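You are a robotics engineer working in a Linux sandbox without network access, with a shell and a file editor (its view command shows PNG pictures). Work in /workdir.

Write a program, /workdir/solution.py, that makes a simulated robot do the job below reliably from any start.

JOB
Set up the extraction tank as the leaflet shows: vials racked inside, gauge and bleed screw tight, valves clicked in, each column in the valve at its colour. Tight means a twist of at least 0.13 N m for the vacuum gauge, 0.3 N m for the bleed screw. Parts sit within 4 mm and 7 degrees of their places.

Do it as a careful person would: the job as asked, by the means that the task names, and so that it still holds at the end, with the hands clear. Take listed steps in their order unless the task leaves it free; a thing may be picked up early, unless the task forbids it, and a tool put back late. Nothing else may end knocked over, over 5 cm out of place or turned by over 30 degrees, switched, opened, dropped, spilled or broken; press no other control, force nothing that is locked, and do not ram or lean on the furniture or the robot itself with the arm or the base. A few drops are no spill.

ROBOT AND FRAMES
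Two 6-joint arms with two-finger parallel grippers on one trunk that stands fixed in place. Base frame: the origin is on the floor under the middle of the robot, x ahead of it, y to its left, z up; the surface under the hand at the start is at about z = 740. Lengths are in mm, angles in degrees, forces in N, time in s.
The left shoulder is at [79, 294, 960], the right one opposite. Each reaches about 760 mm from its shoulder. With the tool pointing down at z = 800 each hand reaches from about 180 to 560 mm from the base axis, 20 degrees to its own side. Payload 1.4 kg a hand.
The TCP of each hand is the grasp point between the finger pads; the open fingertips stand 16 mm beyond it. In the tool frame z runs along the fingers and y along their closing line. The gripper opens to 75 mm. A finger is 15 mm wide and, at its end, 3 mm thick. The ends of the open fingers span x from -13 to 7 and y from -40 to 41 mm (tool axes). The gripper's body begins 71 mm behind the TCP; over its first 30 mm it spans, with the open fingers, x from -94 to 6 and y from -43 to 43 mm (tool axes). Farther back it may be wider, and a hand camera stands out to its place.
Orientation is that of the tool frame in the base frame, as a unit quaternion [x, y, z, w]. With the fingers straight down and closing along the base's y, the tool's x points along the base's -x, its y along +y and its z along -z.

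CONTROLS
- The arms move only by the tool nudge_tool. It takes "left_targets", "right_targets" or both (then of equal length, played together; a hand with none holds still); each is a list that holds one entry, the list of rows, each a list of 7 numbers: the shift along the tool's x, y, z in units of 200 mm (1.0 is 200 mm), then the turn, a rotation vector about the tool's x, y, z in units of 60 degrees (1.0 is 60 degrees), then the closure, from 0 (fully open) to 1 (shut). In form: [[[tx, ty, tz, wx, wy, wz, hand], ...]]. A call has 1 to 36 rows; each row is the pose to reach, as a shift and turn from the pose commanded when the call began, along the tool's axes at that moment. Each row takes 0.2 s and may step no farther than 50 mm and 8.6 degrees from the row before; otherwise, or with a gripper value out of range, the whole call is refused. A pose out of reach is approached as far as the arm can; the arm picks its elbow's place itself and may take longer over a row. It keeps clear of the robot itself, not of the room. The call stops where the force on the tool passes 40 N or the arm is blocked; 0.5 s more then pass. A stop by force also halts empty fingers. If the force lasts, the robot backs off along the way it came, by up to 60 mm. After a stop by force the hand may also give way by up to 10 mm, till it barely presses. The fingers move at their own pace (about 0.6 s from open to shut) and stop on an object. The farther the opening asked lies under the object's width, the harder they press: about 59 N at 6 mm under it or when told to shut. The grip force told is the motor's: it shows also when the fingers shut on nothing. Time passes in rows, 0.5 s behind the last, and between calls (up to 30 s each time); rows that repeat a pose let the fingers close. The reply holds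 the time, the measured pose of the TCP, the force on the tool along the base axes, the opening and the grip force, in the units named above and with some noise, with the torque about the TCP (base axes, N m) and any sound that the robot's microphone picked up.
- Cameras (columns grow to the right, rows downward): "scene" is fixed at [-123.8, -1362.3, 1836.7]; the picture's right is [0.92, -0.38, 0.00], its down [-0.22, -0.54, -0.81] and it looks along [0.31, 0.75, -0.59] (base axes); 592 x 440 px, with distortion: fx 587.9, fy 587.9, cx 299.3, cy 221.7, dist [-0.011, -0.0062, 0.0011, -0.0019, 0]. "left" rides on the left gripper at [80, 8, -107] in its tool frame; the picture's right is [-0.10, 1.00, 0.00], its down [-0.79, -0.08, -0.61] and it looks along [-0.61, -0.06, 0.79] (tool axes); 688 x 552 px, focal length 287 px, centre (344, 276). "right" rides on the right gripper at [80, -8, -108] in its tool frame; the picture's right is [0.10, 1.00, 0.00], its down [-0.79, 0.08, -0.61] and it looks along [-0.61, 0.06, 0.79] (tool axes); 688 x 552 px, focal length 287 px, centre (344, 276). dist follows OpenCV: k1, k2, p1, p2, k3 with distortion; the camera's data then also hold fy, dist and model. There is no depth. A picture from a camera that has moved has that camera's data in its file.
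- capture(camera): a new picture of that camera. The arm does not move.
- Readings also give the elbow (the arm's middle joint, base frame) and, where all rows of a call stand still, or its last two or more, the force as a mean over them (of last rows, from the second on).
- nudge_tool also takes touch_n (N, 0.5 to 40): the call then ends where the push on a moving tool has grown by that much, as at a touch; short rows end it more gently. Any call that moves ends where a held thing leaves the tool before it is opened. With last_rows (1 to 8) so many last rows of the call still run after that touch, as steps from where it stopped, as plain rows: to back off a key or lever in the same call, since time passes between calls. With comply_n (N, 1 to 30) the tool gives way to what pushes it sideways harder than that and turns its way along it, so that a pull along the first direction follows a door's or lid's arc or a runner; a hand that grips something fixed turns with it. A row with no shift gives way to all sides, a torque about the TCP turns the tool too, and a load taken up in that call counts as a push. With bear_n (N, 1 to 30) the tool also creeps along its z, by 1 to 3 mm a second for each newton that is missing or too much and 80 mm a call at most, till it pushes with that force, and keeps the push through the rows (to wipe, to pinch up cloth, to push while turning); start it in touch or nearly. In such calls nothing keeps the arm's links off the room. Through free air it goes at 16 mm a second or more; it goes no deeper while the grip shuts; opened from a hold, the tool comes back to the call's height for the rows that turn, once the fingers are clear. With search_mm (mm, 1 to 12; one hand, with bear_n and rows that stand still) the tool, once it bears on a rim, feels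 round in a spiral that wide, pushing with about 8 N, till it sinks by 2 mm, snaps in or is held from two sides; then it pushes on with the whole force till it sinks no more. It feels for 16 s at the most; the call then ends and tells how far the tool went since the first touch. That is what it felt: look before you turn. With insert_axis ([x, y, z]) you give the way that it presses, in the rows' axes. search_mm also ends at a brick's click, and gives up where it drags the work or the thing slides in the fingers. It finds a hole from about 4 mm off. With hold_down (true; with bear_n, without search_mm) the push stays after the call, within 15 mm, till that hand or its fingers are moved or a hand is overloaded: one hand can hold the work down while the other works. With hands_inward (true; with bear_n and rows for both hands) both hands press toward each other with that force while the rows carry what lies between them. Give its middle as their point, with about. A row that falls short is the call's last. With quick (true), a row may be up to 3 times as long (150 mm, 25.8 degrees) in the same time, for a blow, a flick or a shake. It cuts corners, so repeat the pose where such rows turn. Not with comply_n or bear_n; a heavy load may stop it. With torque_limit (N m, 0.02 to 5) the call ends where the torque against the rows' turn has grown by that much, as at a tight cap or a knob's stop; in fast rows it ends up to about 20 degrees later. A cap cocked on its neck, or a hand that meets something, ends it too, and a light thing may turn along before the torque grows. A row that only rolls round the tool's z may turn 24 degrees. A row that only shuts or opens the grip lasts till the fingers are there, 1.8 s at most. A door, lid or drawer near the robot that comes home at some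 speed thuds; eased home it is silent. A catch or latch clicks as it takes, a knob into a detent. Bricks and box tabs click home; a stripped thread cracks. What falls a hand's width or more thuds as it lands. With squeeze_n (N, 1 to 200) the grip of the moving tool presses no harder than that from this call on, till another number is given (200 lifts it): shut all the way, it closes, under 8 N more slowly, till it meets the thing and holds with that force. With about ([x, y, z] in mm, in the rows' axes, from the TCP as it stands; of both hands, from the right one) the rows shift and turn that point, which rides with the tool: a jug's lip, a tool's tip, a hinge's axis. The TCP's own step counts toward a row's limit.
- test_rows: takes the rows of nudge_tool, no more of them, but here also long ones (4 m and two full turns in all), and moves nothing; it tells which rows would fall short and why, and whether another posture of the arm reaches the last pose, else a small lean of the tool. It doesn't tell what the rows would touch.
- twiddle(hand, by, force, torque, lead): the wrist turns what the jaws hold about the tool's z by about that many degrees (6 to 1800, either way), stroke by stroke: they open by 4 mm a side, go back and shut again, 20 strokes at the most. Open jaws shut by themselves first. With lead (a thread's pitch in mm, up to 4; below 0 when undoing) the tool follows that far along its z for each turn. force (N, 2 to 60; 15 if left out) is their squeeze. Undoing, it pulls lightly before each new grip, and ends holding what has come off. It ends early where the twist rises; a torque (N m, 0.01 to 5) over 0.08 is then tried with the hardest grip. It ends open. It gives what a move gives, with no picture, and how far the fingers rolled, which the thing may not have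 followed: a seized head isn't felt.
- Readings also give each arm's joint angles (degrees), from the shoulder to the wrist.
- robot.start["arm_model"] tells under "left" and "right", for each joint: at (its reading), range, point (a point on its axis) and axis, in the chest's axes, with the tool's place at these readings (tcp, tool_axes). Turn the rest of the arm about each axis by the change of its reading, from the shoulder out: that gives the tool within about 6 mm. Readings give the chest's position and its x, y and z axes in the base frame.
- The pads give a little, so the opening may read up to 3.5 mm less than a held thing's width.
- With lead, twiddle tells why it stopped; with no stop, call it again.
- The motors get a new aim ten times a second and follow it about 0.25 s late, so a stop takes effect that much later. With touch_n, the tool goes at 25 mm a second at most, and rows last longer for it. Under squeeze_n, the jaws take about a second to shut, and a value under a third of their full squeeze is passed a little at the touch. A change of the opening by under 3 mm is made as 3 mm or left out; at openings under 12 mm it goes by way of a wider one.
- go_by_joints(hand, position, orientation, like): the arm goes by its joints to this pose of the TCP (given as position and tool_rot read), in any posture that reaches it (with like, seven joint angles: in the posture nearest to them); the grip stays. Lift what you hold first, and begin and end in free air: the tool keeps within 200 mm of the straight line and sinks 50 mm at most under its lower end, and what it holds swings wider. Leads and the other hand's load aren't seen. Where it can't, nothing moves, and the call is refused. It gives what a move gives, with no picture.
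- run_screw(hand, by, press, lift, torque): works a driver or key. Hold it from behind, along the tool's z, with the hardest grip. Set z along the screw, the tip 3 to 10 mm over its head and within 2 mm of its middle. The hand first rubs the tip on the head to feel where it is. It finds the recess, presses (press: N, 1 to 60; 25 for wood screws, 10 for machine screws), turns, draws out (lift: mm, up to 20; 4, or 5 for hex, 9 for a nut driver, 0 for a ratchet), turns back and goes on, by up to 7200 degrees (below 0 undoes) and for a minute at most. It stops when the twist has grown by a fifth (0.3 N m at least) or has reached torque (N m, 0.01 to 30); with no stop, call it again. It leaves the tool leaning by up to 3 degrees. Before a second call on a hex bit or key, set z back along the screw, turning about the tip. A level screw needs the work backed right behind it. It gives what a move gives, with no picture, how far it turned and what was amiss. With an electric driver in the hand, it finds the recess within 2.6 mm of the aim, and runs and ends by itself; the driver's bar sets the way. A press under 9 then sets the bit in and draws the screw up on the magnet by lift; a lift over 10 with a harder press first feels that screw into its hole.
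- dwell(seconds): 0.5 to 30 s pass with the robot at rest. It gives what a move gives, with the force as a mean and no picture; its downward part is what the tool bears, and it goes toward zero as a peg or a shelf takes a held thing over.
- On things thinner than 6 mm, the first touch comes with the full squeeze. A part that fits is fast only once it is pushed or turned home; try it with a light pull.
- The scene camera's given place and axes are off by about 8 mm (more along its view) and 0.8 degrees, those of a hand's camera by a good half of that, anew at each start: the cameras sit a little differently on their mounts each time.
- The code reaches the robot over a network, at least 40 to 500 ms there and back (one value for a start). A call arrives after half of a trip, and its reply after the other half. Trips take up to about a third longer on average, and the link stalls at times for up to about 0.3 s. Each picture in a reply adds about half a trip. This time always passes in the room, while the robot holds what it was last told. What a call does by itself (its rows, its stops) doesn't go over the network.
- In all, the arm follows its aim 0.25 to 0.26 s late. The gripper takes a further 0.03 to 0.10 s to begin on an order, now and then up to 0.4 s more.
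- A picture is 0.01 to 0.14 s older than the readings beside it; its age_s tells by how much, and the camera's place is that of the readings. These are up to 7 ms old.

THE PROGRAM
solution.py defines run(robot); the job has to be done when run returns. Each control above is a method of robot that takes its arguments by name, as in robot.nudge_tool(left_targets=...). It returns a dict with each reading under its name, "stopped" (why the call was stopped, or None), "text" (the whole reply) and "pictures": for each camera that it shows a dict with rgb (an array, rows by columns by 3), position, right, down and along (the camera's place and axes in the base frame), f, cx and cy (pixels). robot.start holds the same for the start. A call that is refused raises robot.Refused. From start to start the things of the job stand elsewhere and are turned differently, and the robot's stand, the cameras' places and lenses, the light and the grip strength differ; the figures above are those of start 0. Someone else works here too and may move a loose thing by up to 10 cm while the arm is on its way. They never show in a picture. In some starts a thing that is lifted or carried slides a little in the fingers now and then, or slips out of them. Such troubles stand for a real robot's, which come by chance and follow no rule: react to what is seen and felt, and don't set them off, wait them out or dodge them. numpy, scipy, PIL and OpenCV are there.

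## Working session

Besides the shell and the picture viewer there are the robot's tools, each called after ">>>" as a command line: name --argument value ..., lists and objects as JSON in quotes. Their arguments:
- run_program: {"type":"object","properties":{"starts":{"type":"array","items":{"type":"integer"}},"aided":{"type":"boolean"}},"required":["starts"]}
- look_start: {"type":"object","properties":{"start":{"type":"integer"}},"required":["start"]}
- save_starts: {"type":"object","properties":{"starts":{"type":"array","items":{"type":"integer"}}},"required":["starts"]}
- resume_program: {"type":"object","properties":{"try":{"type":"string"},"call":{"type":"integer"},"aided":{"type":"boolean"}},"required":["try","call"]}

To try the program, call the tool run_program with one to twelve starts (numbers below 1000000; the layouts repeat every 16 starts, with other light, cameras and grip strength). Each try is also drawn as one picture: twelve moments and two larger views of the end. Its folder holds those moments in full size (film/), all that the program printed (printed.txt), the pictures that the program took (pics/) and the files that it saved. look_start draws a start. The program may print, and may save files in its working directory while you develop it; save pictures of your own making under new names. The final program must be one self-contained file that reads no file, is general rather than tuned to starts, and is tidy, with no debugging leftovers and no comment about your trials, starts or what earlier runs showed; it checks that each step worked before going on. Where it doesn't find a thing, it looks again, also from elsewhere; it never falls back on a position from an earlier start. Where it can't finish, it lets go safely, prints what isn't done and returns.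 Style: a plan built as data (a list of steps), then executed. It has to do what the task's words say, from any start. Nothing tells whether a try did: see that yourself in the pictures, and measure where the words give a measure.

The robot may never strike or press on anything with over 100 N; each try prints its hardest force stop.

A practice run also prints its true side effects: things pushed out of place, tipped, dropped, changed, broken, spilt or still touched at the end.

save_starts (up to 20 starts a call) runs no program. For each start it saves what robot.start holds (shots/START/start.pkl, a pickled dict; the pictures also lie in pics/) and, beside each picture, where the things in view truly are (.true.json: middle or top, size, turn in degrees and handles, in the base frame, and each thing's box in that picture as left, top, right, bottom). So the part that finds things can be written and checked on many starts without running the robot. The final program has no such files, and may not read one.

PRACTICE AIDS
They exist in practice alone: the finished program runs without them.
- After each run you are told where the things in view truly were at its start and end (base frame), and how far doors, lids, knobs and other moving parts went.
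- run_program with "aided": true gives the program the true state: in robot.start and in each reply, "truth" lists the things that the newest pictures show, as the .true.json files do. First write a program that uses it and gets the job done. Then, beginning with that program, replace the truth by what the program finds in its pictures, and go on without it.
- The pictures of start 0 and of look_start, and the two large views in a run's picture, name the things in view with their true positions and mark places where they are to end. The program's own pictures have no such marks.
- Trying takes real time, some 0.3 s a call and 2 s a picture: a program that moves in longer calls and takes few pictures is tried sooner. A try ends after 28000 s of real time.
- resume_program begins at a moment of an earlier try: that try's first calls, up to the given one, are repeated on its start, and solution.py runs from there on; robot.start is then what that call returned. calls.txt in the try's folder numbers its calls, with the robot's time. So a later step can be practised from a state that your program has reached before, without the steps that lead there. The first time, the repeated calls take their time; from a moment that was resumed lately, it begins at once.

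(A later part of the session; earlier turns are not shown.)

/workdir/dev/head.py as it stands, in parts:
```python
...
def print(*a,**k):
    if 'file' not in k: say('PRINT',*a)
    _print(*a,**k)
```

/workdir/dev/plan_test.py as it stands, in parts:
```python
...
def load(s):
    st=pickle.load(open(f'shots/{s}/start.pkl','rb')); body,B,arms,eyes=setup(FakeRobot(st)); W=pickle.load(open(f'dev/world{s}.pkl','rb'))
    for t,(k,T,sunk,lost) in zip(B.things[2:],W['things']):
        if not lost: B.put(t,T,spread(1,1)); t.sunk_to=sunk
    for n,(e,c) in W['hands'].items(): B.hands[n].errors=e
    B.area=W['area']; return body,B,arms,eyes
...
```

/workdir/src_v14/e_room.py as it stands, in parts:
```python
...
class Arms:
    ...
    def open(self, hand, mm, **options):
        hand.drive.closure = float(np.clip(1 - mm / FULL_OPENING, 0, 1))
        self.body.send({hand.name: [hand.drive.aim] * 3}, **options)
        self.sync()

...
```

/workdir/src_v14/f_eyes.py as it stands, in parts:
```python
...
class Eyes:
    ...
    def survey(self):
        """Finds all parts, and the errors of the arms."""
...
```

```bash
cd /workdir
for s in 27 34 41 42 47; do echo "== $s"; grep "STEP\|PRINT\|NOT \|REFUSED\|RELOC\|MOVED\|leant\|FLIPPED\|CAME\|COMB\|lost" runs/014_start$s/log.txt | cut -c1-170 | awk '/STEP/{l=$0;next}{if(l)print l; l=""; print}' | head -50; done
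```

```text
== 27
   0     0 STEP finding the parts
  26    58 lost []
 270   588 STEP vial 5 in the rack
 287   624   NOT ENTERED [ 1.3  0.7 43.8] lean 0.3 
 295   635   NOT ENTERED [ 0.2  0.9 43.3] lean 0.3 
 307   666   NOT ENTERED [ 0.   0.3 48.2] lean 0.5 
 316   680   NOT ENTERED [ 1.9  1.7 42.5] lean 0.1 
 328   698   NOT ENTERED [-0.9  0.3 43. ] lean 0.6 
 373   791 STEP the vacuum gauge screwed tight
 393   841   NOT ENTERED [-2.9 -3.5  9.2] lean 0.8 
 679  1591 STEP valve 3 clicked in
 723  1713   NOT ENTERED [ 7.9  1.8 10.5] lean 1.8 
 743  1751   COMB valve
 813  2003 PRINT Trying again, since the valve is nowhere to be seen.
 819  2018   COMB valve
    if s.clock>min(LIMIT,T0[0]+STEP_LIMIT): raise Overtime()
 873  2212 PRINT .body.robot.capture(camera=hand.name)["pictures"][hand.name]
== 34
   0     0 STEP finding the parts
  27    52 lost []
 615  1276 STEP valve 5 clicked in
 623  1294   COMB valve
 687  1480 PRINT Trying again, since the valve is nowhere to be seen.
 694  1500   COMB valve
 759  1705 PRINT Trouble with valve 5 clicked in: the valve is nowhere to be seen.
 759  1705   COMB valve
 817  1880 PRINT Trouble with valve 5 clicked in: the valve is nowhere to be seen.
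 817  1880   COMB valve
    if s.clock>min(LIMIT,T0[0]+STEP_LIMIT): raise Overtime()
 826  1898 PRINT .body.robot.capture(camera=hand.name)["pictures"][hand.name]
== 41
   0     0 STEP finding the parts
  26    52 lost []
  26    52 STEP drawing the tank within reach
  41   122   RELOCATED rack [308.2 -54.2 774.1] -> [330.9 -34.3 774.4] axis [ 0. -0.  1.]  None
  41   122   MOVED rack
  41   122  NOT PUT rack [38.8 20.  -0.3] lean 0.1
 296   572 STEP the vacuum gauge screwed tight
 316   615   NOT ENTERED [-4.8 -3.9  9.5] lean 0.5 
 327   631   NOT ENTERED [ 1.   3.3 18.3] lean 0.8 
 537  1163 STEP valve 1 clicked in
 564  1232 PRINT Trying again, since the fingers don't get round the valve.
 735  1573 STEP valve 5 clicked in
 749  1612   RELOCATED valve [ 701.7 -227.9  746.9] -> [ 709.4 -270.7  752.1] axis [ 0.3 -0.9 -0.1]  None
 749  1612   MOVED valve
 749  1612  NOT PUT valve [ 176.6 -302.9    6.8] lean 161.7
 769  1652 PRINT Trying again, since the fingers don't get round the valve.
 790  1692 PRINT Trying again, since the fingers don't get round the valve.
 808  1727 PRINT Trying again, since the fingers don't get round the valve.
 845  1803   RELOCATED valve [ 708.3 -270.5  754.5] -> [ 711.4 -127.8  748.3] axis [ 0.3  0.9 -0.3]  None
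 845  1803 PRINT Trying again, since the fingers have missed the valve.
 845  1803 PRINT Trouble with valve 5 clicked in: no hand can bring the valve to its place.
 845  1803 PRINT Trouble with valve 5 clicked in: no hand can bring the valve to its place.
 845  1803 PRINT Trouble with valve 5 clicked in: no hand can bring the valve to its place.
 845  1803 PRINT FAILED valve 5 clicked in
== 42
   0     0 STEP finding the parts
  56   137 lost []
 227   442 STEP vial 3 in the rack
 255   480   NOT ENTERED [-2.1 -1.5 11.9] lean 0.3 
 262   487   NOT ENTERED [-0.   0.4 49.8] lean 0.2 
 279   512 STEP vial 4 in the rack
 295   537   NOT ENTERED [ 1.9  0.5 31.4] lean 0.5 
 306   549   NOT ENTERED [ 2.1  1.  37.3] lean 0.7 
 460   848 STEP the bleed screw screwed tight
 467   862 PRINT Trying again, since the screw has slipped out.
 483   893   RELOCATED screw [ 499.7 -451.2  786.4] -> [ 454.6 -502.8  752.8] axis [-0.  0.  1.]  None
 513   948   NOT ENTERED [ 0.9 -2.7  8.4] lean 0.9 
 529   967   NOT ENTERED [ 2.8 -1.6  8.1] lean 0.8 
 547   999   NOT ENTERED [ 0.5 -1.7  8.5] lean 0.7 
 557  1010   NOT ENTERED [6.3 1.7 8.9] lean 1.0 
 572  1027   NOT ENTERED [ 1.8 -1.6  8.6] lean 1.5 
 590  1058   NOT ENTERED [-1.3  0.3  8.9] lean 1.1 
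 606  1078   NOT ENTERED [ 2.2 -1.4  8.3] lean 1.4 
 611  1083 PRINT Trying again, since the screw doesn't go into the lid.
 614  1086 PRINT :
== 47
   0     0 STEP finding the parts
  56   146 lost []
 227   468 STEP vial 3 in the rack
 243   494   NOT ENTERED [-2.8 -3.3 33.7] lean 1.5 
 331   626 STEP the vacuum gauge screwed tight
 352   667   NOT ENTERED [-4.6 -1.5  9.3] lean 0.5 
 582  1211 STEP valve 2 clicked in
 590  1233   COMB valve
 663  1446   RELOCATED valve [368.2 622.9 750.4] -> [728.4 -76.2 748.2] axis [ 0.8 -0.2 -0.6]  None
 663  1446   MOVED valve
 663  1446  NOT PUT valve [285.7 -25.6 -87.3] lean 129.2
 663  1446 PRINT Taking another valve, since no hand can bring the valve to its place.
 688  1502   COMB valve
 722  1605   RELOCATED valve [474.6 419.5 747.2] -> [516.9 119.7 760.4] axis [-0.  0.  1.]  None
 722  1605  NOT PUT valve [  43.5 -315.3   -2.9] lean 90.0
 756  1672 STEP valve 3 clicked in
 789  1740 PRINT Trying again, since the fingers don't get round the valve.
 800  1753 PRINT Trying again, since the fingers don't get round the valve.
 887  1910 STEP valve 5 clicked in
 887  1910 PRINT Trouble with valve 5 clicked in: no hand can bring the valve to its place.
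 887  1910 PRINT Trouble with valve 5 clicked in: no hand can bring the valve to its place.
 887  1910 PRINT Trouble with valve 5 clicked in: no hand can bring the valve to its place.
 887  1910 PRINT FAILED valve 5 clicked in
```

```bash
cd /workdir; cat src/g_grips.py; cat src/e_room.py
```

```text
# ---------------------------------------------------------------- choosing grips

Grip = namedtuple("Grip", "frame width cost")     # the tool's frame within the thing's
Stance = namedtuple("Stance", "cost frame opening")

HOVER = 14.0                                      # how far over its seat's mouth a thing is held for a last look
TIPS, PADS = (1, 0, 11.5), (-1, 0, 7)             # points between the fingers that a thing's axis may pass through
BULGES = [(-90, 0, -71), (80, 0, -107)]           # the back of the gripper, and the camera
ROUND_GRIPS = {"vial": [59, 45], "valve": [25.5], "gauge": [25], "screw": [20.5], **dict.fromkeys(COLOURS, [60, 45, 32])}
LONG_GRIPS = {"rack": (48, 28.0, PADS), "lid": (20.5, 30.2, TIPS)}


@lru_cache(maxsize=None)
def grips(kind):
    """The ways to hold a kind of thing."""
    shape, found = SHAPES[kind], []
    if kind in LONG_GRIPS:
        height, width, pinch = LONG_GRIPS[kind]
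        return [Grip(tool([x, 0, height], yaw, pitch) @ frame(np.negative(pinch)), width, abs(x) / 12 + abs(pitch) / 25)
                for x in (-34, -17, 0, 17, 34) for yaw in (0, 180) for pitch in (-15, 0, 12, 24)]
    for rank, height in enumerate(ROUND_GRIPS[kind]):
        width = 2 * max(radius for _, _, radius, low, high in shape.rods if low <= height <= high)
        for pitch in (-135, -120, -105, -90, -75, -60, -45, -38, -30, -15, 0, 15, 30, 45, 55, 65, 75, 82, 90, 105, 120, 135, 142):
            for pinch in (PADS, TIPS):
                T = tool([0, 0, height], 0, pitch) @ frame(np.negative(pinch))
                snag = -gripper(round(width), 1).distance(apply(inverse(T), shape.cloud)).min()
                end_on = kind == "valve" and -60 < pitch < -20           # the camera would look down its axis
                if snag < 2.6:
                    found.append(Grip(T, width, abs(pitch - 15) / 70 + (pinch is TIPS) + 0.3 * rank + 2.5 * (snag > 1) + 3 * end_on))
    if kind == "valve":                           # end to end, for one that lies where no finger fits beside it
        lying = frame(shape.centre, turn([0, -np.pi / 2, 0]))
        found += [Grip(lying @ tool([0, 0, 0], yaw, pitch) @ frame(np.negative(TIPS)), 2 * shape.half[2], 3 + abs(pitch) / 40)
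                  for yaw in (-90, 90) for pitch in (-30, -15, 0, 15, 30, 45)]
    return found


def tilt_of(T):
    """By how many degrees a tool frame is off pointing straight down."""
    return np.degrees(np.arccos(np.clip(-T[2, 2], -1, 1)))


def lift_of(thing):
    return max(0.0, thing.sunk_to - thing.pose()[2, 3]) + 28


def alike(thing, T):
    """Frames in which a thing would look the same as in a given one."""
    if thing.big:
        return [T]
    axis, height = T[:3, 2], ROUND_GRIPS[thing.kind][0]
    if abs(axis[2]) > 0.985:
        R = np.diag([1.0, np.sign(axis[2]), np.sign(axis[2])])
        return [frame(T[:3, 3] + height * (axis - R[:, 2]), spin(angle) @ R) for angle in range(0, 360, 15)]
    level = unit(cross(UP, axis))
    R = np.c_[cross(level, axis), level, axis]
    return [frame(T[:3, 3], R @ spin(angle)) for angle in (0, 180, 13, -13, 167, 193, 25, -25, 155, 205)]


# Ways to straddle a thing: cost, room at each finger, a shift across and along it, a turn and a lean.
STRADDLES = [(0, 7, 0, 0, 0, 0), (1.2, 4.5, 0, 0, 0, 0), (2.2, 2.5, 0, 0, 0, 0)]
SKEW_STRADDLES = sorted(STRADDLES + [(2.4 + 0.5 * abs(across) + 0.2 * abs(along) + 0.05 * abs(degrees), 4, across, along, degrees, 0)
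                                     for across in (0, -2, 2, -4.5, 4.5, -7, 7) for along in (0, -4, 4) for degrees in (0, -20, 20)])
LEANING_STRADDLES = STRADDLES + [(2.4 + 0.3 * abs(lean), 6, 0, 0, 0, lean) for lean in (-7, 7, -12, 12, -17, 17)]


class Stances:
    """Rates how a hand can come straight down to take up, or to put down, a thing that has a frame."""

    def __init__(self, room, thing, T, rise, taking, tight=0.0):
        self.room, self.hand, self.frames, self.rise = room, room.hand, alike(thing, T), rise
        self.tight = tight                        # the least clearance that will do
        self.care = 1 if taking else 2
        self.widest = 0 if thing.big else 2 * thing.shape.rods[:, 2].max()
        self.straddles = STRADDLES
        if taking and (thing.big or abs(T[2, 2]) < 0.3):
            self.straddles = LEANING_STRADDLES if thing.big else SKEW_STRADDLES
        self.reached, self.rated = {}, {}

    def awkwardness(self, T, q, leeway):
        tilt, bend = tilt_of(T), abs(np.degrees(q[4]) - 90)
        return (self.care * (max(0, tilt - 30) / 25 + max(0, tilt - 56) / 6) + 6 * abs(T[2, 1]) + 20 * max(0, abs(T[2, 1]) - 0.27)
                + 4 * (self.care - 1) * max(0, T[2, 0] - 0.35)
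                + max(0, 14 - leeway) / 5 + bend / 100 + max(0, bend - 38) ** 2 / 200 + 0.25 * abs(q[5]))

    def reachable(self, grip, near=None):
        """The tool frames in reach for a grip, each with what its posture costs."""
        if id(grip) not in self.reached:
            options = []
            for T in (T @ grip.frame for T in self.frames):
                in_the_open = T[2, 2] < 0.1 and apply(T, BULGES)[:, 2].min() > BENCH
                low = self.hand.solve(T, False) if in_the_open else None
                high = None if low is None else self.hand.solve(shifted(T, self.rise * UP), False)
                leeway = 0 if high is None else min(self.hand.leeway(low), self.hand.leeway(high))
                if leeway > 1:
                    options.append((self.awkwardness(T, low, leeway) + (0 if near is None else 2 * np.abs(high - near).max()), T))
            self.reached[id(grip)] = sorted(options, key=lambda option: option[0])
        return self.reached[id(grip)]

    def bound(self, grip):
        """What a grip costs here at least."""
        if id(grip) in self.rated:
            return self.rated[id(grip)].cost
        return self.reachable(grip)[0][0] if self.reachable(grip) else np.inf

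    def best(self, grip, near=None):
        if id(grip) not in self.rated:
            best = Stance(np.inf, None, None)
            for (cost, T), (extra, slack, across, along, degrees, lean) in product(self.reachable(grip, near), self.straddles):
                if cost + extra < best.cost:
                    opening, least = max(grip.width, self.widest - 1) + 2 * slack, 5.0
                    ahead = cross(UP, T[:3, 1])
                    S = twisted(T, np.r_[across * T[:3, 1] + along * ahead, np.radians(degrees * UP + lean * ahead)], apply(T, TIPS))
                    for z in (0, 10, 22, 36, self.rise):
                        if least > self.tight and z <= self.rise and cost + extra + 0.6 * (5 - least) < best.cost:
                            least = min(least, self.room.clearance(shifted(S, z * UP), opening))
                    total = cost + extra + 0.6 * (5 - least)
                    q = self.hand.solve(S) if least > self.tight and total < best.cost else None
                    if q is not None and self.room.arm_room(q, opening) > 2 * self.tight:
                        total += max(0, 30 - self.hand.trunk_room(q, opening)) / 7
                        best = min(best, Stance(total, S, opening), key=lambda stance: stance.cost)
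            self.rated[id(grip)] = best
        return self.rated[id(grip)]


def nowhere(places):
    return np.zeros(len(places), bool)


class Planner:
    """Chooses the hand and the grip for a transfer, and a stop on the way where one grip won't do."""

    def __init__(self, belief, thing, tight=0.0):
        self.belief, self.thing, self.tight = belief, thing, tight
        self.rooms = [Room(belief, hand, [thing], alone=True) for hand in belief.hands.values()]
        self.others = [other for other in belief.known() if other is not thing and other.root() not in belief.hands.values()]
        self.source = [Stances(room, thing, thing.pose(), lift_of(thing), True, tight) for room in self.rooms]

    def at(self, seat):
        return [Stances(room, self.thing, seat_frame(seat), seat.depth + HOVER, False, self.tight) for room in self.rooms]

    def options(self, ends):
        """Each grip of each hand with its own cost, and what it costs at least at one end of a transfer; the cheapest first."""
        options = [(grip.cost + 3 * self.thing.failed.count((end.hand.name, id(grip))), end.bound(grip), side, grip)
                   for side, end in enumerate(ends) for grip in grips(self.thing.kind)]
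        return sorted(options, key=lambda option: option[0] + option[1])

    def transfer(self, ends, others, limit=np.inf):
        """The least cost under a limit of a transfer between two places, and its hand and grip."""
        choice = None
        for own, bound, side, grip in self.options(ends):
            if own + bound >= limit:
                break
            here, there = ends[side], others[side]
            if own + bound + there.bound(grip) < limit and own + here.best(grip).cost + there.bound(grip) < limit:
                cost = own + here.best(grip).cost + there.best(grip).cost
                if cost < limit:
                    limit, choice = cost, (here.hand, grip)
        return limit, choice

    def open_spots(self, keep_off):
        """Handy places on the bench with room around them."""
        (front, right), (back, left) = self.belief.area
        spots = np.array([[x, y, BENCH + 7] for x in np.arange(front + 22, back - 20, 12) for y in np.arange(right + 15, left - 10, 12)])
        free = np.min([other.shape.distance(apply(inverse(other.pose()), spots)) for other in self.others], 0)
        reach = np.min([np.linalg.norm(spots[:, :2] - room.hand.chain.points[0, :2], axis=1) for room in self.rooms], 0)
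        merit = (np.minimum(free, 70) + 0.4 * np.minimum(spots[:, 0] - front, 60) - 0.15 * np.abs(reach - 330)
                 - 0.05 * np.linalg.norm(spots - self.thing.middle(), axis=1))
        merit[(free < 26) | keep_off(spots[:, :2])] = -np.inf
        for _ in range(8):
            if np.isfinite(merit.max()):
                spot = spots[merit.argmax()]
                merit[np.linalg.norm(spots - spot, axis=1) < 110] = -np.inf
                yield spot

    def stops(self, keep_off, tilts=(90,)):
        """Places to put the thing down, each with a surcharge: on the bench, and in empty holes."""
        thing, seats = self.thing, []
        stands = thing.kind in ("gauge", "screw") and thing.pose()[2, 2] > -0.7
        poses = [(0, 0)] * stands + list(product(range(0, 360, 45), tilts[stands:]))
        for spot, (yaw, tilt) in product(self.open_spots(keep_off), poses):
            R = Rotation.from_euler("ZY", (yaw, tilt), degrees=True).as_matrix()
            place = np.r_[(spot - R @ thing.shape.centre)[:2], BENCH - (thing.shape.extremes @ R[2]).min()]
            rolls_off = (1 + 2 * (thing.kind == "vial")) * abs(R[1, 2]) * max(0, 1.5 - (spot[0] - self.belief.area[0, 0]) / 80)
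            extra = 2 * (thing.kind == "vial") + rolls_off + abs(wrap(tilt, 90)) / 4 + 6 * stands * (tilt > 0)
            seats.append((extra + norm(place - thing.middle()) / 150, Seat(None, frame(place, R), 10)))
        for holder in (other for other in self.others if other.kind == HOLDER_OF.get(thing.kind)):
            floor, mouth = HOLDERS[holder.kind]
            for x in STORES:
                top = apply(holder.pose(), [[x, 0, mouth + 10]])
                if all(other.shape.distance(apply(inverse(other.pose()), top))[0] > 12
                       for other in self.others + [thing] if other is not holder):
                    seats.append((2.0, Seat(holder, frame([x, 0, floor]), mouth - floor)))
        return sorted(seats, key=lambda pair: pair[0])

    def plan(self, seat, keep_off=nowhere, aside=False):
        """The cost, the hand, the grip and the seat of the next transfer, if there is one; with aside, of one to a stop."""
        goal = seat and self.at(seat)
        best, choice = (np.inf, None) if aside else self.transfer(self.source, goal)
        first = seat
        if best > 11 and not self.thing.big:
            best -= 4
            for extra, stop in self.stops(keep_off):
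                between = self.at(stop)
                least = min(sum(self.options(goal)[0][:2]), 40) if goal else 0
                cost, leg = self.transfer(self.source, between, best - extra - least)
                if leg:
                    onward, second = self.transfer(goal, between, best - extra - cost) if goal else (0, True)
                    onward = onward if second else 40
                    if extra + cost + onward < best - 0.3:
                        best, choice, first = extra + cost + onward, leg, stop
        return choice and (best, *choice, first)

# ---------------------------------------------------------------- keeping clear

AMPLE = 20.0                                      # more clearance than this is of no interest
WRIST_MOTOR = [0, 25, 50, 72]                     # how far the middle of it stands out along the fifth axis
LIFT = np.radians([0, -6, 0, 3, 0, 0])            # a change of posture that raises the hand
ROAM = np.radians([9, 6, 12, 14, 12, 18])         # how far a detour strays at each bend


class Room:
    """What one hand, and what it carries, has to keep clear of."""

    def __init__(self, belief, hand, without=(), alone=False):
        self.hand, self.area = hand, belief.area
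        self.floor = min([BENCH] + [apply(thing.pose(), thing.shape.extremes)[:, 2].min() for thing in without])
        solids = [(thing.shape, thing.pose()) for thing in belief.known() if thing not in without and thing.root() is not hand]
        solids.append((TRUNK, np.eye(4)))
        self.solids = [(shape, inverse(T)) for shape, T in solids]
        self.boxes = np.array([np.sort(apply(T, shape.extremes), 0)[[0, -1]] for shape, T in solids])
        other = belief.other(hand)
        T, joints, axes = other.state()
        links = [spaced(a, b, 40) for a, b in zip(joints[1:4], joints[2:5])] + [joints[4] + 20 * other.side * axes[4]]
        self.balls = np.vstack(links + [apply(T, [[-44, 0, -150], [-50, -25, -80], [-50, 25, -80], [0, 0, -25], [50, 0, -115]])])
        if alone:
            self.balls = self.balls[:0]

    def distance(self, points, margins=0.0):
        """The least distance of some points from the surroundings, less their margins."""
        margins, points = np.broadcast_to(margins, len(points)), np.ascontiguousarray(points.T)
        low, high, height = points.min(1), points.max(1), points[2] - self.floor
        least = min(AMPLE, (height - margins).min() + 2)
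        if self.area is None:
            least = min(least, height.min() - 120)
        else:
            # Whatever stands around the job's own parts is taken to rise steeply.
            (_, right), (back, left) = self.area
            beyond = np.maximum(points[0] - back, np.maximum(points[1] - left, right - points[1])) - 20
            least = min(least, (np.maximum((height - 2.4 * beyond) / 2.6, height - 240) - margins)[beyond > 0].min(initial=AMPLE))
        apart = np.linalg.norm(np.maximum(np.maximum(self.boxes[:, 0] - high, low - self.boxes[:, 1]), 0), axis=1) - margins.max()
        for k in np.argsort(apart):
            if apart[k] > max(least, 0):
                break
            shape, into = self.solids[k]
            local = into[:3, :3] @ points + into[:3, 3:]
            near = (np.abs(local - shape.centre[:, None]) < (shape.half + max(least, 0) + margins.max())[:, None]).all(0)
            if near.any():
                least = min(least, (shape.distance(local[:, near].T) - margins[near]).min())
        for ball in self.balls[np.linalg.norm(self.balls - np.clip(self.balls, low, high), axis=1) < 65 + AMPLE]:
            least = min(least, np.linalg.norm(points - ball[:, None], axis=0).min() - 65)
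        return least

    def clearance(self, T, opening):
        """Of the hand at a frame; the farther from the fingertips, the more room is asked for."""
        cloud = gripper(round(opening), self.hand.side).cloud
        return self.distance(apply(T, cloud), 0.045 * (np.linalg.norm(cloud, axis=1) + 10))

    def arm_room(self, q, opening):
        """Of the forearm and the wrist at a posture, and of the hand from the robot's body."""
        T, joints, axes = self.hand.forward(q)
        wrist = apply(T, self.hand.chain.wrist)
        motor = wrist + np.outer(WRIST_MOTOR, self.hand.side * axes[4])
        links = np.vstack([spaced(joints[2], joints[3], 30), spaced(joints[3], wrist, 20), motor])
        return min(self.distance(links, 46.0), self.hand.trunk_room(q, opening) - 11)

    def passage(self, q, opening):
        """Of the hand, its forearm and its load at a posture."""
        T = self.hand.forward(q)[0]
        least = min(self.clearance(T, opening), self.arm_room(q, opening))
        held = self.hand.held
        return least if held is None else min(least, self.distance(apply(T @ held.local, held.shape.cloud)))

    def course(self, postures, mm=14.0):
        """Postures a short way apart along straight joint moves."""
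        out = []
        for a, b in zip(postures, postures[1:]):
            way, degrees = gap(self.hand.chain.forward(a)[0], self.hand.chain.forward(b)[0])
            count = int(max(way, 2.2 * degrees, 3 * np.degrees(np.abs(b - a).max())) / mm) + 1
            out += [a + (b - a) * (k + 1) / count for k in range(count)]
        return out

    def route(self, start, goal, opening, least_lift=0):
        """Postures to pass on a clear way between two others: with the arm raised as far as is needed, or else by a detour."""
        hand, random = self.hand, np.random.default_rng(least_lift)
        ends = [(hand.chain.forward(q)[0][:3, 3], self.passage(q, opening)) for q in (start, goal)]

        def is_clear(postures, wanted):
            course = self.course(postures)
            return all(hand.leeway(q) > 0 for q in postures if q is not start and q is not goal) and all(
                self.passage(q, opening) > min(wanted, *(least - 1.5 + wanted / 100 * norm(hand.chain.forward(q)[0][:3, 3] - p)
                                                         for p, least in ends))
                for q in (course[k] for k in random.permutation(len(course))))

        for lifts in sorted(product(range(least_lift, 5), repeat=2), key=sum):
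            vias = [q + lift * LIFT for q, lift in zip((start, goal), lifts) if lift]
            if is_clear([start, *vias, goal], 15):
                return [*vias, goal]
        trees = [[start]], [[goal]]
        for k in range(1500):
            wanted, tree, facing = max(15 - k / 50, 4), trees[k % 2], trees[1 - k % 2]
            branch = tree[random.integers(len(tree)) if k % 4 < 2 else 0]
            q = branch[-1] + random.uniform(0.1, 1.2) * (random.uniform(0, 4) * LIFT + random.normal(size=6) * ROAM)
            if is_clear([branch[-1], q], wanted):
                tree.append(branch + [q])
                nearest = min(facing, key=lambda other: norm(other[-1] - q) + 0.2 * len(other))
                if is_clear([q, nearest[-1]], wanted):
                    return (tree[-1] + nearest[::-1])[::1 - 2 * (k % 2)][1:]
        raise Trouble("there is no clear way for the %s hand" % hand.name)


# ---------------------------------------------------------------- moving the hands

class Arms:
    """Moves the hands by what is believed of them."""

    def __init__(self, body, belief):
        self.body, self.belief = body, belief

    def sync(self):
        self.belief.advance(self.body.readings())

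    def follow(self, hand, path, wrenches=None, **options):
        done = self.body.follow({hand.name: path}, wrenches and {hand.name: wrenches}, **options)
        self.sync()
        return done

    def open(self, hand, mm, **options):
        hand.drive.closure = float(np.clip(1 - mm / FULL_OPENING, 0, 1))
        self.body.send({hand.name: [hand.drive.aim] * 3}, **options)
        self.sync()

    def check_hold(self, hand):
        if hand.held is not None and not hand.holds():
            raise Trouble("the %s has slipped out" % hand.held.name)

    def travel(self, hand, goal, opening=None):
        """Goes to a posture by a clear way; by a higher one if it is stopped."""
        if opening is not None:
            hand.drive.closure = 1 - opening / FULL_OPENING
        self.sync()
        for least_lift in range(3):
            room = Room(self.belief, hand)
            course = np.array([hand.q] + room.course([hand.q] + room.route(hand.q, goal, max(hand.opening, opening or 0), least_lift)))
            count = int(0.55 * len(course)) + 2
            along = (1 - np.cos(np.linspace(0, np.pi, count + 1)[1:])) / 2 * (len(course) - 1)
            done = self.follow(hand, list(np.array([np.interp(along, np.arange(len(course)), joint) for joint in course.T]).T))
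            self.check_hold(hand)
            if done:
                return
        raise Trouble("the %s arm was stopped on its way" % hand.name)

    def rise(self, hand, mm):
        """Lifts a hand straight up, as far as it gets."""
        start = hand.pose()
        path = [hand.solve(shifted(start, z * UP)) for z in np.linspace(0, mm, int(abs(mm) / 9) + 2)[1:]]
        path = [q for q in path if q is not None]
        if path:
            self.follow(hand, path)

    def relax(self, hand):
        self.follow(hand, [hand.q] * 2, slop=0)

    def rest_posture(self, hand):
        return hand.solve(tool([270, 440 * hand.side, 1000], 30 * hand.side, 10))

    def park(self, hand):
        self.sync()
        if np.abs(hand.q - self.rest_posture(hand)).max() > 0.15:
            self.travel(hand, self.rest_posture(hand))

    def straight(self, hand, goal, mm=12.0, start=None):
        """Postures along a straight line to a frame."""
        start = hand.pose() if start is None else start
        way, degrees = gap(start, goal)
        count = int(max(way, 2.5 * degrees) / mm) + 1
        path = [hand.solve(blend(start, goal, (k + 1) / count)) for k in range(count)]
        if path[-1] is None:
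            raise Trouble("the %s hand can't reach that far" % hand.name)
        return [q for q in path if q is not None]
```

```bash
cd /workdir; cat src/d_search.py; cat dev/t_survey.py; cat dev/rep.py
```

```text
# ---------------------------------------------------------------- finding things

def marks(tone, weight, x=(0,), y=(0,), z=(0,), beside=(0,)):
    """Points of a thing that show a tone (or, with a weight below zero, don't); beside is across the line of sight."""
    points = np.array([[a, b, c, d] for a in x for b in y for c in z for d in beside], float)
    return tone, weight, points


def both(*values):
    return [sign * value for value in values for sign in (-1, 1)]


def block_marks(tone, x, y, z):
    return [marks(tone, 1, both(x - 6, 0.62 * x, x / 5), both(y - 6), [z]),
            marks(tone, -0.6, both(x - 15, x / 3), both(y + 12), [z / 2]), marks(tone, -0.4, both(x + 12), both(6), [z / 2])]


MARKS = {
    "lid": [marks(colour, 0.2, [x - 5, x + 5], both(28), [12]) for x, colour in zip(SLOTS, COLOURS)],
    "rack": block_marks("teal", 121, 30, 3) + [marks("teal", 0.5, both(85, 51, 17), both(8), [52])],
    "tank": [marks("black", 0.6, both(135, 90, 30), both(45), [7]), marks("black", 0.4, both(126, 80, 30), both(35), [92]),
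             marks("floor", 0.4, both(110, 60, 20), both(15), [13]), marks("black", -0.6, both(110, 60, 20), both(15), [13])],
    "strip": block_marks("slate", 118, 16, 14) + [marks("black", 0.3, STORES, z=[14])],
    "tray": block_marks("slate", 118, 19, 24) + [marks("brown", 0.3, STORES, z=[30])],
    "vial": [marks("brown", 1, z=[30, 45, 58], beside=both(3)), marks("brown", -0.7, z=[30, 45, 58], beside=both(12)),
             marks("brown", -0.2, z=[82])],
    "gauge": [marks("white", 1, both(8), both(8), [33]), marks("brass", 0.5, z=[3], beside=both(4)),
              marks("black", 0.4, z=[20], beside=both(19)), marks("white", -0.7, z=[33], beside=both(23)),
              marks("black", -0.2, z=[20], beside=both(27))],
    "screw": [marks("brass", 1, z=[18, 26], beside=both(7)), marks("brass", -0.7, z=[18, 26], beside=both(18)),
              marks("brass", -0.4, z=[-18, 50])],
    "valve": [marks("black", 1, z=[15, 22, 28], beside=both(2.5)), marks("black", -0.8, z=[15, 22, 28], beside=both(11)),
              marks("black", -0.25, z=[42]), marks("black", -0.25, z=[3]), marks("white", 0.15, z=[4])],
    **{colour: [marks(colour, 1, z=[29, 38, 47], beside=both(3)), marks(colour, -0.6, z=[29, 47], beside=both(12)),
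                marks(colour, -0.4, z=[12, 66]), marks("white", 0.3, z=[16, 62, 68])] for colour in COLOURS},
}
TILTS = {"vial": [0, 0, 90], "valve": [90, 90, 0, 180], "gauge": [0, 0, 0, 54, 90, 180], "screw": [0, 0, 0, 74, 90, 180],
         **{colour: [0, 0, 90, 90, 55, 180] for colour in COLOURS}}
TELLTALES = {"lid": 5, "gauge": 2}                # how many of a thing's first marks a search may start from
HOLDERS = {"strip": (5, 14), "tray": (5, 24)}     # the heights of a hole's floor and of its mouth
HOLDER_OF = {"vial": "tray", "valve": "strip", **dict.fromkeys(COLOURS, "strip")}
SLOPPY = {"black": 0.14, "white": 0.05, "floor": 0.02}
# The height that a thing is most nearly mirrored about, and the gain of support and the amount of edges that show it reversed.
ENDS = {"valve": (21, 0.17, 30), **dict.fromkeys(COLOURS, (38.75, 0.035, 85))}


def end_for_end(kind):
    return frame([0, 0, 2 * ENDS[kind][0]], np.diag([1.0, -1.0, -1.0]))


def likeness(image, tone, gloss=0.0, ceiling=np.inf):
    """From 0 to 1: how much each pixel looks like a tone, in light or shade."""
    own = np.log(np.minimum(np.array(TONES[tone]) + gloss, ceiling) + 0.06).astype(np.float32)
    logs = np.log(image + np.float32(0.06)) - own
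    light = logs.mean(-1)
    hue = ((logs - light[..., None]) ** 2).sum(-1) / (0.012 + 0.4 * norm(own - own.mean()) + SLOPPY.get(tone, 0)) ** 2
    darker, lighter = {"black": (1.5, 0.22), "white": (0.17, 1.0), "slate": (0.5, 0.25), "floor": (0.2, 0.3)}.get(tone, (0.7, 0.4))
    return np.exp(-0.5 * (hue + (light / np.where(light < 0, darker, lighter)) ** 2))


class Relief:
    """How high over the bench something can rest at each place: on top of some things, or else at a given level."""

    def __init__(self, things, level=0.0):
        self.heights = np.full((100, 200), level)
        for thing in things:
            cloud = apply(thing.pose(), thing.shape.cloud)
            np.maximum.at(self.heights, self.cells(cloud[:, :2]), cloud[:, 2] - BENCH)
        raised = self.heights[self.heights > 3]
        self.levels = raised if len(raised) else [level]

    def cells(self, places):
        return tuple(np.clip(places / 10 + [0, 100], 0, [99, 199]).astype(int).T)

    def __call__(self, places):
        return self.heights[self.cells(places)]


def enlarged(coarse):
    return cv2.resize(coarse, None, fx=COARSE, fy=COARSE, interpolation=cv2.INTER_NEAREST)


class Search:
    """Looks for things in several pictures by scoring a great many poses."""

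    def __init__(self, belief, views, relief=None):
        self.belief, self.views, self.relief = belief, views, relief
        self.eyes = [view.eye() for view in views]
        self.random = np.random.default_rng(0)
        self.maps = {}
        self.covers = [belief.rendering(view) for view in views]

    def map(self, k, tone):
        """Likeness to a tone; not a number where a known thing accounts for that tone."""
        if (k, tone) not in self.maps:
            depth, colour, _ = self.covers[k]
            known = cv2.dilate((np.isfinite(depth) & (likeness(colour, tone) > 0.3)).astype(np.uint8), np.ones((2, 2)))
            view, glosses = self.views[k], (0, 0.22) if tone in COLOURS else (0,)
            like = np.max([likeness(view.image, tone, gloss, view.ceiling) for gloss in glosses], 0).astype(np.float16)
            like[enlarged(known) > 0] = np.nan
            self.maps[k, tone] = like
        return self.maps[k, tone]

    def holes(self, kind):
        """Where a thing of a kind could stand in a holder."""
        holders = [thing for thing in self.belief.known() if thing.kind == HOLDER_OF.get(kind)]
        return np.array([apply(holder.pose(), [x, 0, 0])[:2] for holder in holders for x in STORES]).reshape(-1, 2)

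    def frames(self, kind, poses):
        """Places, axes and hidden heights for rows of x and y of the middle, heading and tilt."""
        shape, levels = SHAPES[kind], np.zeros((len(poses), 2))
        if self.relief is not None:
            ahead = shape.half[0] * np.c_[np.cos(np.radians(poses[:, 2])), np.sin(np.radians(poses[:, 2]))] * (shape.radius > 60)
            levels[:, 0] = np.max([self.relief(poses[:, :2] + share * ahead) for share in (-0.8, -0.4, 0, 0.4, 0.8)], 0)
        for hole in self.holes(kind):
            levels[(np.linalg.norm(poses[:, :2] - hole, axis=1) < 5) & (poses[:, 3] == 0)] = HOLDERS[HOLDER_OF[kind]]
        R = Rotation.from_euler("ZY", poses[:, 2:], degrees=True).as_matrix()
        lowest = (R[:, 2] @ shape.extremes.T).min(1)
        return np.c_[poses[:, :2] - (R @ shape.centre)[:, :2], BENCH + levels[:, 0] - lowest], R, levels[:, 1]

    def score(self, kind, poses):
        places, R, _ = self.frames(kind, poses)
        total, count = np.zeros(len(poses)), np.zeros(len(poses))
        local = np.vstack([points for _, _, points in MARKS[kind]])
        centres = (places[:, None] + local[:, :3] @ R.transpose(0, 2, 1)).astype(np.float32)
        for k, (view, eye) in enumerate(zip(self.views, self.eyes)):
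            beside = unit(np.cross(R[:, :, 2], places - eye[:3, 3])).astype(np.float32)
            pixels, ahead = view.project(eye.astype(np.float32), centres + local[:, 3:].astype(np.float32) * beside[:, None])
            u, v = np.clip(pixels + 0.5, 0, view.size - 1).astype(int).transpose(2, 0, 1)
            shown = view.inside(pixels) & (ahead[..., 2] > 40) & (self.covers[k][0][v // COARSE, u // COARSE] > ahead[..., 2] - 6)
            first, worth, seen = 0, 0, 0
            for tone, weight, points in MARKS[kind]:
                part = slice(first, first + len(points))
                first = part.stop
                like = self.map(k, tone)[v[:, part], u[:, part]].astype(np.float32)
                valid = shown[:, part] & ~np.isnan(like)
                worth = worth + weight * np.where(valid, like - 0.25 * (weight > 0), 0).mean(1)
                seen = seen + (weight > 0) * weight * valid.mean(1)
            total += np.maximum(worth, -0.1)
            count += seen
        return total / (count + 0.8)

    def seeds(self, kind, count, zone):
        """Random poses that each bring one of the thing's marks onto a pixel of its tone."""
        poses = []
        for k, (view, eye) in enumerate(zip(self.views, self.eyes)):
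            tone, _, points = MARKS[kind][k % TELLTALES.get(kind, 1)]
            v, u = np.nonzero((self.map(k, tone) > 0.45) & (enlarged(self.covers[k][0]) > 130))
            if len(u):
                pick = self.random.integers(len(u), size=4 * count // len(self.views))
                rays = view.rays(eye, np.c_[u[pick], v[pick]])
                tries = np.c_[np.zeros((len(pick), 2)), self.random.uniform(-180, 180, len(pick)),
                              self.random.choice(TILTS.get(kind, [0]), len(pick))]
                tries[::2, 2] = 90 * np.round(tries[::2, 2] / 90) + wrap(tries[::2, 2], 90) / 4
                places, R, _ = self.frames(kind, tries)
                mark = places + np.einsum("nij,nj->ni", R, points[self.random.integers(len(points), size=len(pick)), :3])
                if self.relief is not None:
                    mark[:, 2] += self.random.choice(self.relief.levels, len(pick)) - self.relief(tries[:, :2])
                reach = (mark[:, 2] - eye[2, 3]) / np.minimum(rays[:, 2], -1e-3)
                tries[:, :2] = eye[:2, 3] + reach[:, None] * rays[:, :2] - mark[:, :2]
                poses.append(tries[zone(tries[:, :2]) & (reach < 650)])
        poses = np.vstack(poses + [np.zeros((0, 4))])
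        crowd = np.unique(poses[:, :2] // 12, axis=0, return_inverse=True, return_counts=True)
        return poses[np.argsort(self.random.random(len(poses)) * crowd[2][crowd[1].ravel()] ** 0.7)[:count]]

    def varied(self, kind, poses, mm):
        """Poses near the given ones; when the scatter is wide, some small things get another way to rest."""
        shape, count = SHAPES[kind], len(poses)
        poses, noise = poses.copy(), self.random.normal(size=(count, 5)) * mm
        if mm > 3 and shape.radius < 60:
            poses[::2, 2:] = np.c_[self.random.uniform(-180, 180, count), self.random.choice(TILTS.get(kind, [0]), count)][::2]
        along = np.radians(poses[:, 2])
        poses[:, :2] += noise[:, :2] + 2 * (shape.radius > 60) * noise[:, 4:] * np.c_[np.cos(along), np.sin(along)]
        poses[:, 2] += noise[:, 2] * 60 / shape.radius
        poses[:, 3] += noise[:, 3] * 30 / shape.radius * (poses[:, 3] % 180 > 0)
        return poses

    def candidates(self, kind, wanted, zone):
        """The best poses at places apart from each other."""
        shape = SHAPES[kind]
        poses = self.seeds(kind, 3000 + 250 * wanted, zone)
        if not len(poses):
            return []
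        scores = self.score(kind, poses)
        for mm in (6, 5, 4, 3, 2, 1.4, 1):
            order = np.argsort(-scores)
            poses, scores = poses[order], scores[order]
            free, groups = np.ones(len(poses), bool), []
            while free.any() and len(groups) < (3 if mm > 4 else 1) * wanted:
                offsets = poses[:, :2] - poses[free.argmax(), :2]
                if shape.radius > 60:
                    offsets = offsets @ spin(poses[free.argmax(), 2])[:2, :2] * [0.12, 0.6]
                near = free & (np.linalg.norm(offsets, axis=1) < 13 + 0.2 * shape.radius * (shape.radius < 60))
                near &= (poses[:, 3] == 0) == (poses[free.argmax(), 3] == 0)
                groups.append(np.resize(np.flatnonzero(near)[:6], 60 if mm > 4 else 150))
                free &= ~near
            tries = self.varied(kind, poses[np.concatenate(groups)], mm)
            poses, scores = np.vstack([poses, tries]), np.r_[scores, self.score(kind, tries)]
        holes = self.holes(kind)
        poses = np.vstack([poses[[group[0] for group in groups]], np.c_[holes, np.zeros_like(holes)][zone(holes)]])
        return [(score, frame(place, R), hidden) for score, place, R, hidden in zip(self.score(kind, poses), *self.frames(kind, poses))
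                if score > 0.03]

    def verify(self, kind, T, hidden):
        """Fits the edges in the nearest pictures; gives the thing and the share of its edges that are there."""
        thing = Thing(kind, None)
        thing.local, thing.sunk_to = T, BENCH + hidden + 1
        lengthwise = np.r_[T[:3, 0] * 8 * (kind in HOLDERS), 0, 0, 0]
        doubt, fits = resting_doubt(thing, 3) + np.outer(lengthwise, lengthwise), []
        middle = apply(T, thing.shape.centre)
        for k in np.argsort([norm(eye[:3, 3] - middle) for eye in self.eyes]):
            view = self.views[k]
            self.belief.advance(view.readings)
            fit = Fit(view, thing, thing.local, doubt + self.belief.slack(view.hand, middle), self.belief.scene())
            if fit.amount > 5:
                fits.append(fit)
                if fit.support > 0.5:
                    gain = doubt @ np.linalg.inv(doubt + self.belief.slack(view.hand, middle) + 1e-9 * np.eye(6))
                    thing.local = twisted(thing.local, gain @ fit.moved, apply(thing.local, thing.shape.centre))
                    doubt = doubt - gain @ (doubt - np.linalg.inv(np.linalg.inv(fit.doubt) + fit.weight) @ gain.T)
                    doubt = (doubt + doubt.T) / 2
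            if len(fits) == 4:
                break
        return thing, sum(fit.amount * fit.support for fit in fits) / (sum(fit.amount for fit in fits) + 6)

    def find(self, wanted, zone, spare, least):
        """For counts of kinds, the best things that don't overlap."""
        rated = []
        for kind, count in wanted.items():
            for score, T, hidden in self.candidates(kind, 2 * count + spare, zone):
                ends = [T, T @ end_for_end(kind)] if kind in ENDS and abs(T[2, 2]) < 0.5 else [T]
                thing, support = max((self.verify(kind, end, hidden) for end in ends), key=lambda pair: pair[1])
                cloud = apply(thing.local, thing.shape.cloud)
                cloud = cloud[cloud[:, 2] > thing.sunk_to]
                room = np.min([np.full(len(cloud), -0.5)] + [other.shape.distance(apply(inverse(other.pose()), cloud))
                                                             for other in self.belief.known()], 0)
                support += 0.08 * (hidden > 0) - 0.05 * (0.25 < abs(T[2, 2]) < 0.98)
                support -= 0.03 * max(-room.min() - 2, 0) + 2 * max(np.mean(room < -0.5) - 0.1, 0)
                if support > least - 0.12 * thing.big:
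                    rated.append((support + 0.5 * score, thing))
        found = []
        for _, thing in sorted(rated, key=lambda pair: -pair[0]):
            apart = all(other.shape.distance(apply(inverse(other.pose()), thing.middle()[None]))[0] > 1
                        for other in found + self.belief.known() if other.kind not in ("tank", "rack"))
            if apart and sum(other.kind == thing.kind for other in found) < wanted[thing.kind]:
                found.append(thing)
        return found


def resting_doubt(thing, mm, share=1.0):
    """How unsure the pose is of a thing that lies, is perched or stands in a holder or on the bench; share scales all but its place."""
    lowest = apply(thing.pose(), thing.shape.extremes)[:, 2].min()
    if lowest > max(BENCH + 4, thing.sunk_to):
        return spread([mm, mm, 4 * share], [6 * share, 6 * share, 60 * mm / thing.shape.radius])
    if abs(thing.pose()[2, 2]) < 0.98:
        return spread([mm, mm, 1.5 * share], [5 * share, 5 * share, 60 * mm / thing.shape.radius])
    if thing.sunk_to > BENCH + 5:
        return spread([mm, mm, 0.5 * share], [1.5 * share, 1.5 * share, 1])
    return spread([mm, mm, 0.3 * share], [0.15 * share, 0.15 * share, 40 * mm / thing.shape.radius])
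from rep import *
for run in sys.argv[1:]:
    t0=time.time(); B,eyes,V=offline_survey(run); print(run,len(V),compare(B,int(run.split('start')[1])),'%.0fs'%(time.time()-t0),flush=True)
from lib import *
import time
from truth import things as truth_things
class End(Exception): pass
def load_calls(run):
    start,calls=pickle.load(open(f'/workdir/runs/{run}/calls.pkl','rb'))
    files=sorted((f for f in glob.glob(f'/workdir/runs/{run}/pics/*.png') if not os.path.basename(f).startswith('000_')),key=lambda f:int(os.path.basename(f).split('_')[0]))
    for c in calls:
        if c[0]=='capture' and not isinstance(c[2],str):
            for p in c[2]['pictures'].values():
                if isinstance(p['rgb'],int): p['rgb']=files[p['rgb']]
    return start,calls
class Replay:
    Refused=KeyError
    def __init__(s,run):
        s.start,s.calls=load_calls(run); s.k=0; s.npic=0
    def __getattr__(s,name):
        def call(**k):
            if s.k>=len(s.calls): raise End()
            n,k0,r=s.calls[s.k][:3]; s.k+=1
            if n!=name: raise End('diverged at %d: %s for %s'%(s.k,name,n))
            s.npic+=name=='capture'
            return full(r)
        return call
def full(r):
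    if r.get('pictures'): r=dict(r); r['pictures']={n:{**p,'rgb':np.ascontiguousarray(cv2.imread(p['rgb'])[...,::-1]) if isinstance(p['rgb'],str) else cv2.imdecode(p['rgb'],-1)} for n,p in r['pictures'].items()}
    return r
def setup(robot):
    body=Body(robot); B=Belief(body,robot.start['pictures']); arms=Arms(body,B); return body,B,arms,Eyes(body,B,arms)
def shots_of(run):
    "(hand, picture, readings) of every capture"
    R=Replay(run); body=Body(R); out=[]
    for c in R.calls:
        n,k,r=c[:3]
        if isinstance(r,str) or n=='test_rows': continue
        if n=='capture': out.append((k['camera'],full(r)['pictures'][k['camera']],c[3] if len(c)>3 else body.readings()))
        else: body.take(r)
    return R.start,out
def offline_survey(run):
    start,S=shots_of(run); body,B,arms,eyes=setup(FakeRobot(start)); V=[]; left=list(S)
    def views_of(hand,looks,origin=(0,0)):
        for _ in looks:
            if not left or left[0][0]!=hand.name: return
            n,p,r=left.pop(0); V.append(View(B,hand,p,r)); V[-1].grey=hand.grey; yield V[-1]
    eyes.views_of=views_of; eyes.survey(); return B,eyes,V
def wire(view,B,things,s=2,gain=150):
    B.advance(view.readings); eye=view.hand.camera.pose()
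    im=np.ascontiguousarray(cv2.resize(np.clip(view.image*gain,0,255).astype(np.uint8)[...,::-1],None,fx=s,fy=s,interpolation=cv2.INTER_CUBIC))
    for t in things:
        T=t.pose(); pts=t.shape.edges(apply(inverse(T),eye[:3,3]),3)[0]; px,l=view.project(eye,apply(T,pts))
        for p in px[(l[:,2]>30)&view.inside(px)]: cv2.circle(im,tuple(np.round(((p+.5)*s-.5)*16).astype(int)),10,(0,255,0),-1,cv2.LINE_AA,4)
    return np.ascontiguousarray(im[::-1,::-1])
def compare(B,s):
    TT=truth_things(s%16); C=np.array([t['centre'] for t in TT]); lid=B.things[2]
    W=[T for k,T in true_things(s) if k=='lid'][0]@inverse(lid.pose()); o=[]
    for t in B.things[2:]:
        if t.lost: o.append(t.kind[:3]+':LOST'); continue
        c=apply(W,t.middle()); d=np.linalg.norm(C-c,axis=1).min()
        if d>4 and t.kind not in('strip','tray'): o.append('%s:%.1f'%(t.kind[:3],d) if d<15 else '%s(%d,%d,%d)'%(t.kind[:3],*c))
    return ' '.join(o)
```

```bash
cd /workdir; cat > /tmp/sv.py <<'E'
import pickle,sys,numpy as np
np.set_printoptions(precision=0,suppress=True)
for s in sys.argv[1:]:
    W=pickle.load(open(f'runs/014_start{s}/survey.pkl','rb'))
    st,calls=pickle.load(open(f'runs/014_start{s}/calls.pkl','rb'))
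    seen={}
    for n,k,r in calls[:60]:
        if isinstance(r,dict):
            for t in r.get('truth') or []:
                seen.setdefault((t['name'],tuple(np.round(np.array(t['centre'])/15))),t)
    print('==',s,'area',W['area'].ravel())
    print(' valves',[T[:3,3]+T[:3,2]*17 for k,T,_,l in W['things'] if k=='valve' and not l])
    print(' true  ',[np.array(t['centre']) for (n,_),t in seen.items() if 'valve' in n])
    print(' other ',[(n,np.array(t['centre']),np.array(t['size'])) for (n,_),t in seen.items() if not any(w in n for w in('valve','vial','column','tank','gauge','screw'))])
E
python /tmp/sv.py 23 27 28 29 32 33 34 36 37 41 42 47 | sed 's/array//g'
```

```text
== 23 area [ 302. -439.  680.  303.]
 valves [([375.,  42., 746.]), ([318., 162., 746.]), ([517., 124., 762.]), ([639., 195., 746.]), ([487., 159., 746.])]
 true   [([317., 160., 747.])]
 other  []
== 27 area [ 316. -448.  701.  210.]
 valves [([465.,  72., 762.]), ([341.,  43., 746.]), ([657., 107., 747.]), ([506.,  38., 746.]), ([395., 101., 746.])]
 true   [([343.,  41., 747.])]
 other  []
== 28 area [ 267. -478.  646.  233.]
 valves [([453.,  19., 746.]), ([533.,  75., 745.]), ([310.,  44., 746.]), ([375.,  40., 746.]), ([406.,  71., 762.])]
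 true   [([321.,  43., 747.]), ([384.,  40., 747.])]
 other  []
== 29 area [ 178. -507.  544.  188.]
 valves [([363.,  21., 762.]), ([509.,  48., 746.]), ([315.,  20., 762.]), ([266.,  20., 762.]), ([231.,  51., 746.])]
 true   [([231.,  51., 747.]), ([267.,  20., 762.])]
 other  []
== 32 area [ 253. -511.  644.  236.]
 valves [([501.,  68., 761.]), ([453.,  68., 761.]), ([270.,  -6., 746.]), ([357.,  68., 762.]), ([319.,  20., 746.])]
 true   [([279.,  -4., 747.])]
 other  []
== 33 area [ 307. -540.  693.  117.]
 valves [([592., -26., 761.]), ([480., -56., 746.]), ([339.,  -4., 746.]), ([361., -84., 746.]), ([520., -70., 745.])]
 true   [([344.,   1., 747.])]
 other  []
== 34 area [ 183. -392.  606.  337.]
 valves [([377., 134., 746.]), ([460., 166., 745.]), ([253., 171., 762.]), ([281., 200., 746.]), ([ 590., -182.,  748.])]
 true   [([212., 197., 747.]), ([267., 170., 762.]), ([294., 199., 747.]), ([389., 133., 747.])]
 other  []
== 36 area [ 195. -597.  549.  135.]
 valves [([454., -32., 761.]), ([402.,  84., 745.]), ([211., -27., 746.]), ([387., -65., 745.]), ([358., -32., 762.])]
 true   [([220., -25., 747.])]
 other  []
== 37 area [ 306. -582.  709.  177.]
 valves [([322.,  56., 746.]), ([372., -26., 746.]), ([519., -18., 745.]), ([440., -13., 746.]), ([691.,  39., 747.])]
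 true   [([324.,  54., 747.]), ([371., -29., 747.]), ([441., -17., 747.])]
 other  []
== 41 area [ 266. -359.  715.  347.]
 valves [([352., 118., 746.]), ([442., 132., 746.]), ([483., 199., 746.]), ([436., 284., 746.]), ([ 702., -225.,  747.])]
 true   [([277., 165., 747.])]
 other  []
== 42 area [ 279. -464.  747.  590.]
 valves [([382.,  71., 746.]), ([383.,  21., 746.]), ([634., 142., 745.]), ([509., 161., 745.]), ([740., 583., 757.])]
 true   [([306., 218., 747.])]
 other  []
== 47 area [ 329. -412.  677.  630.]
 valves [([476.,  88., 746.]), ([636., 102., 745.]), ([468., 119., 761.]), ([389., 151., 746.]), ([367., 623., 750.])]
 true   [([385., 153., 747.]), ([472.,  89., 747.]), ([465., 120., 762.]), ([513., 120., 762.])]
 other  []
```

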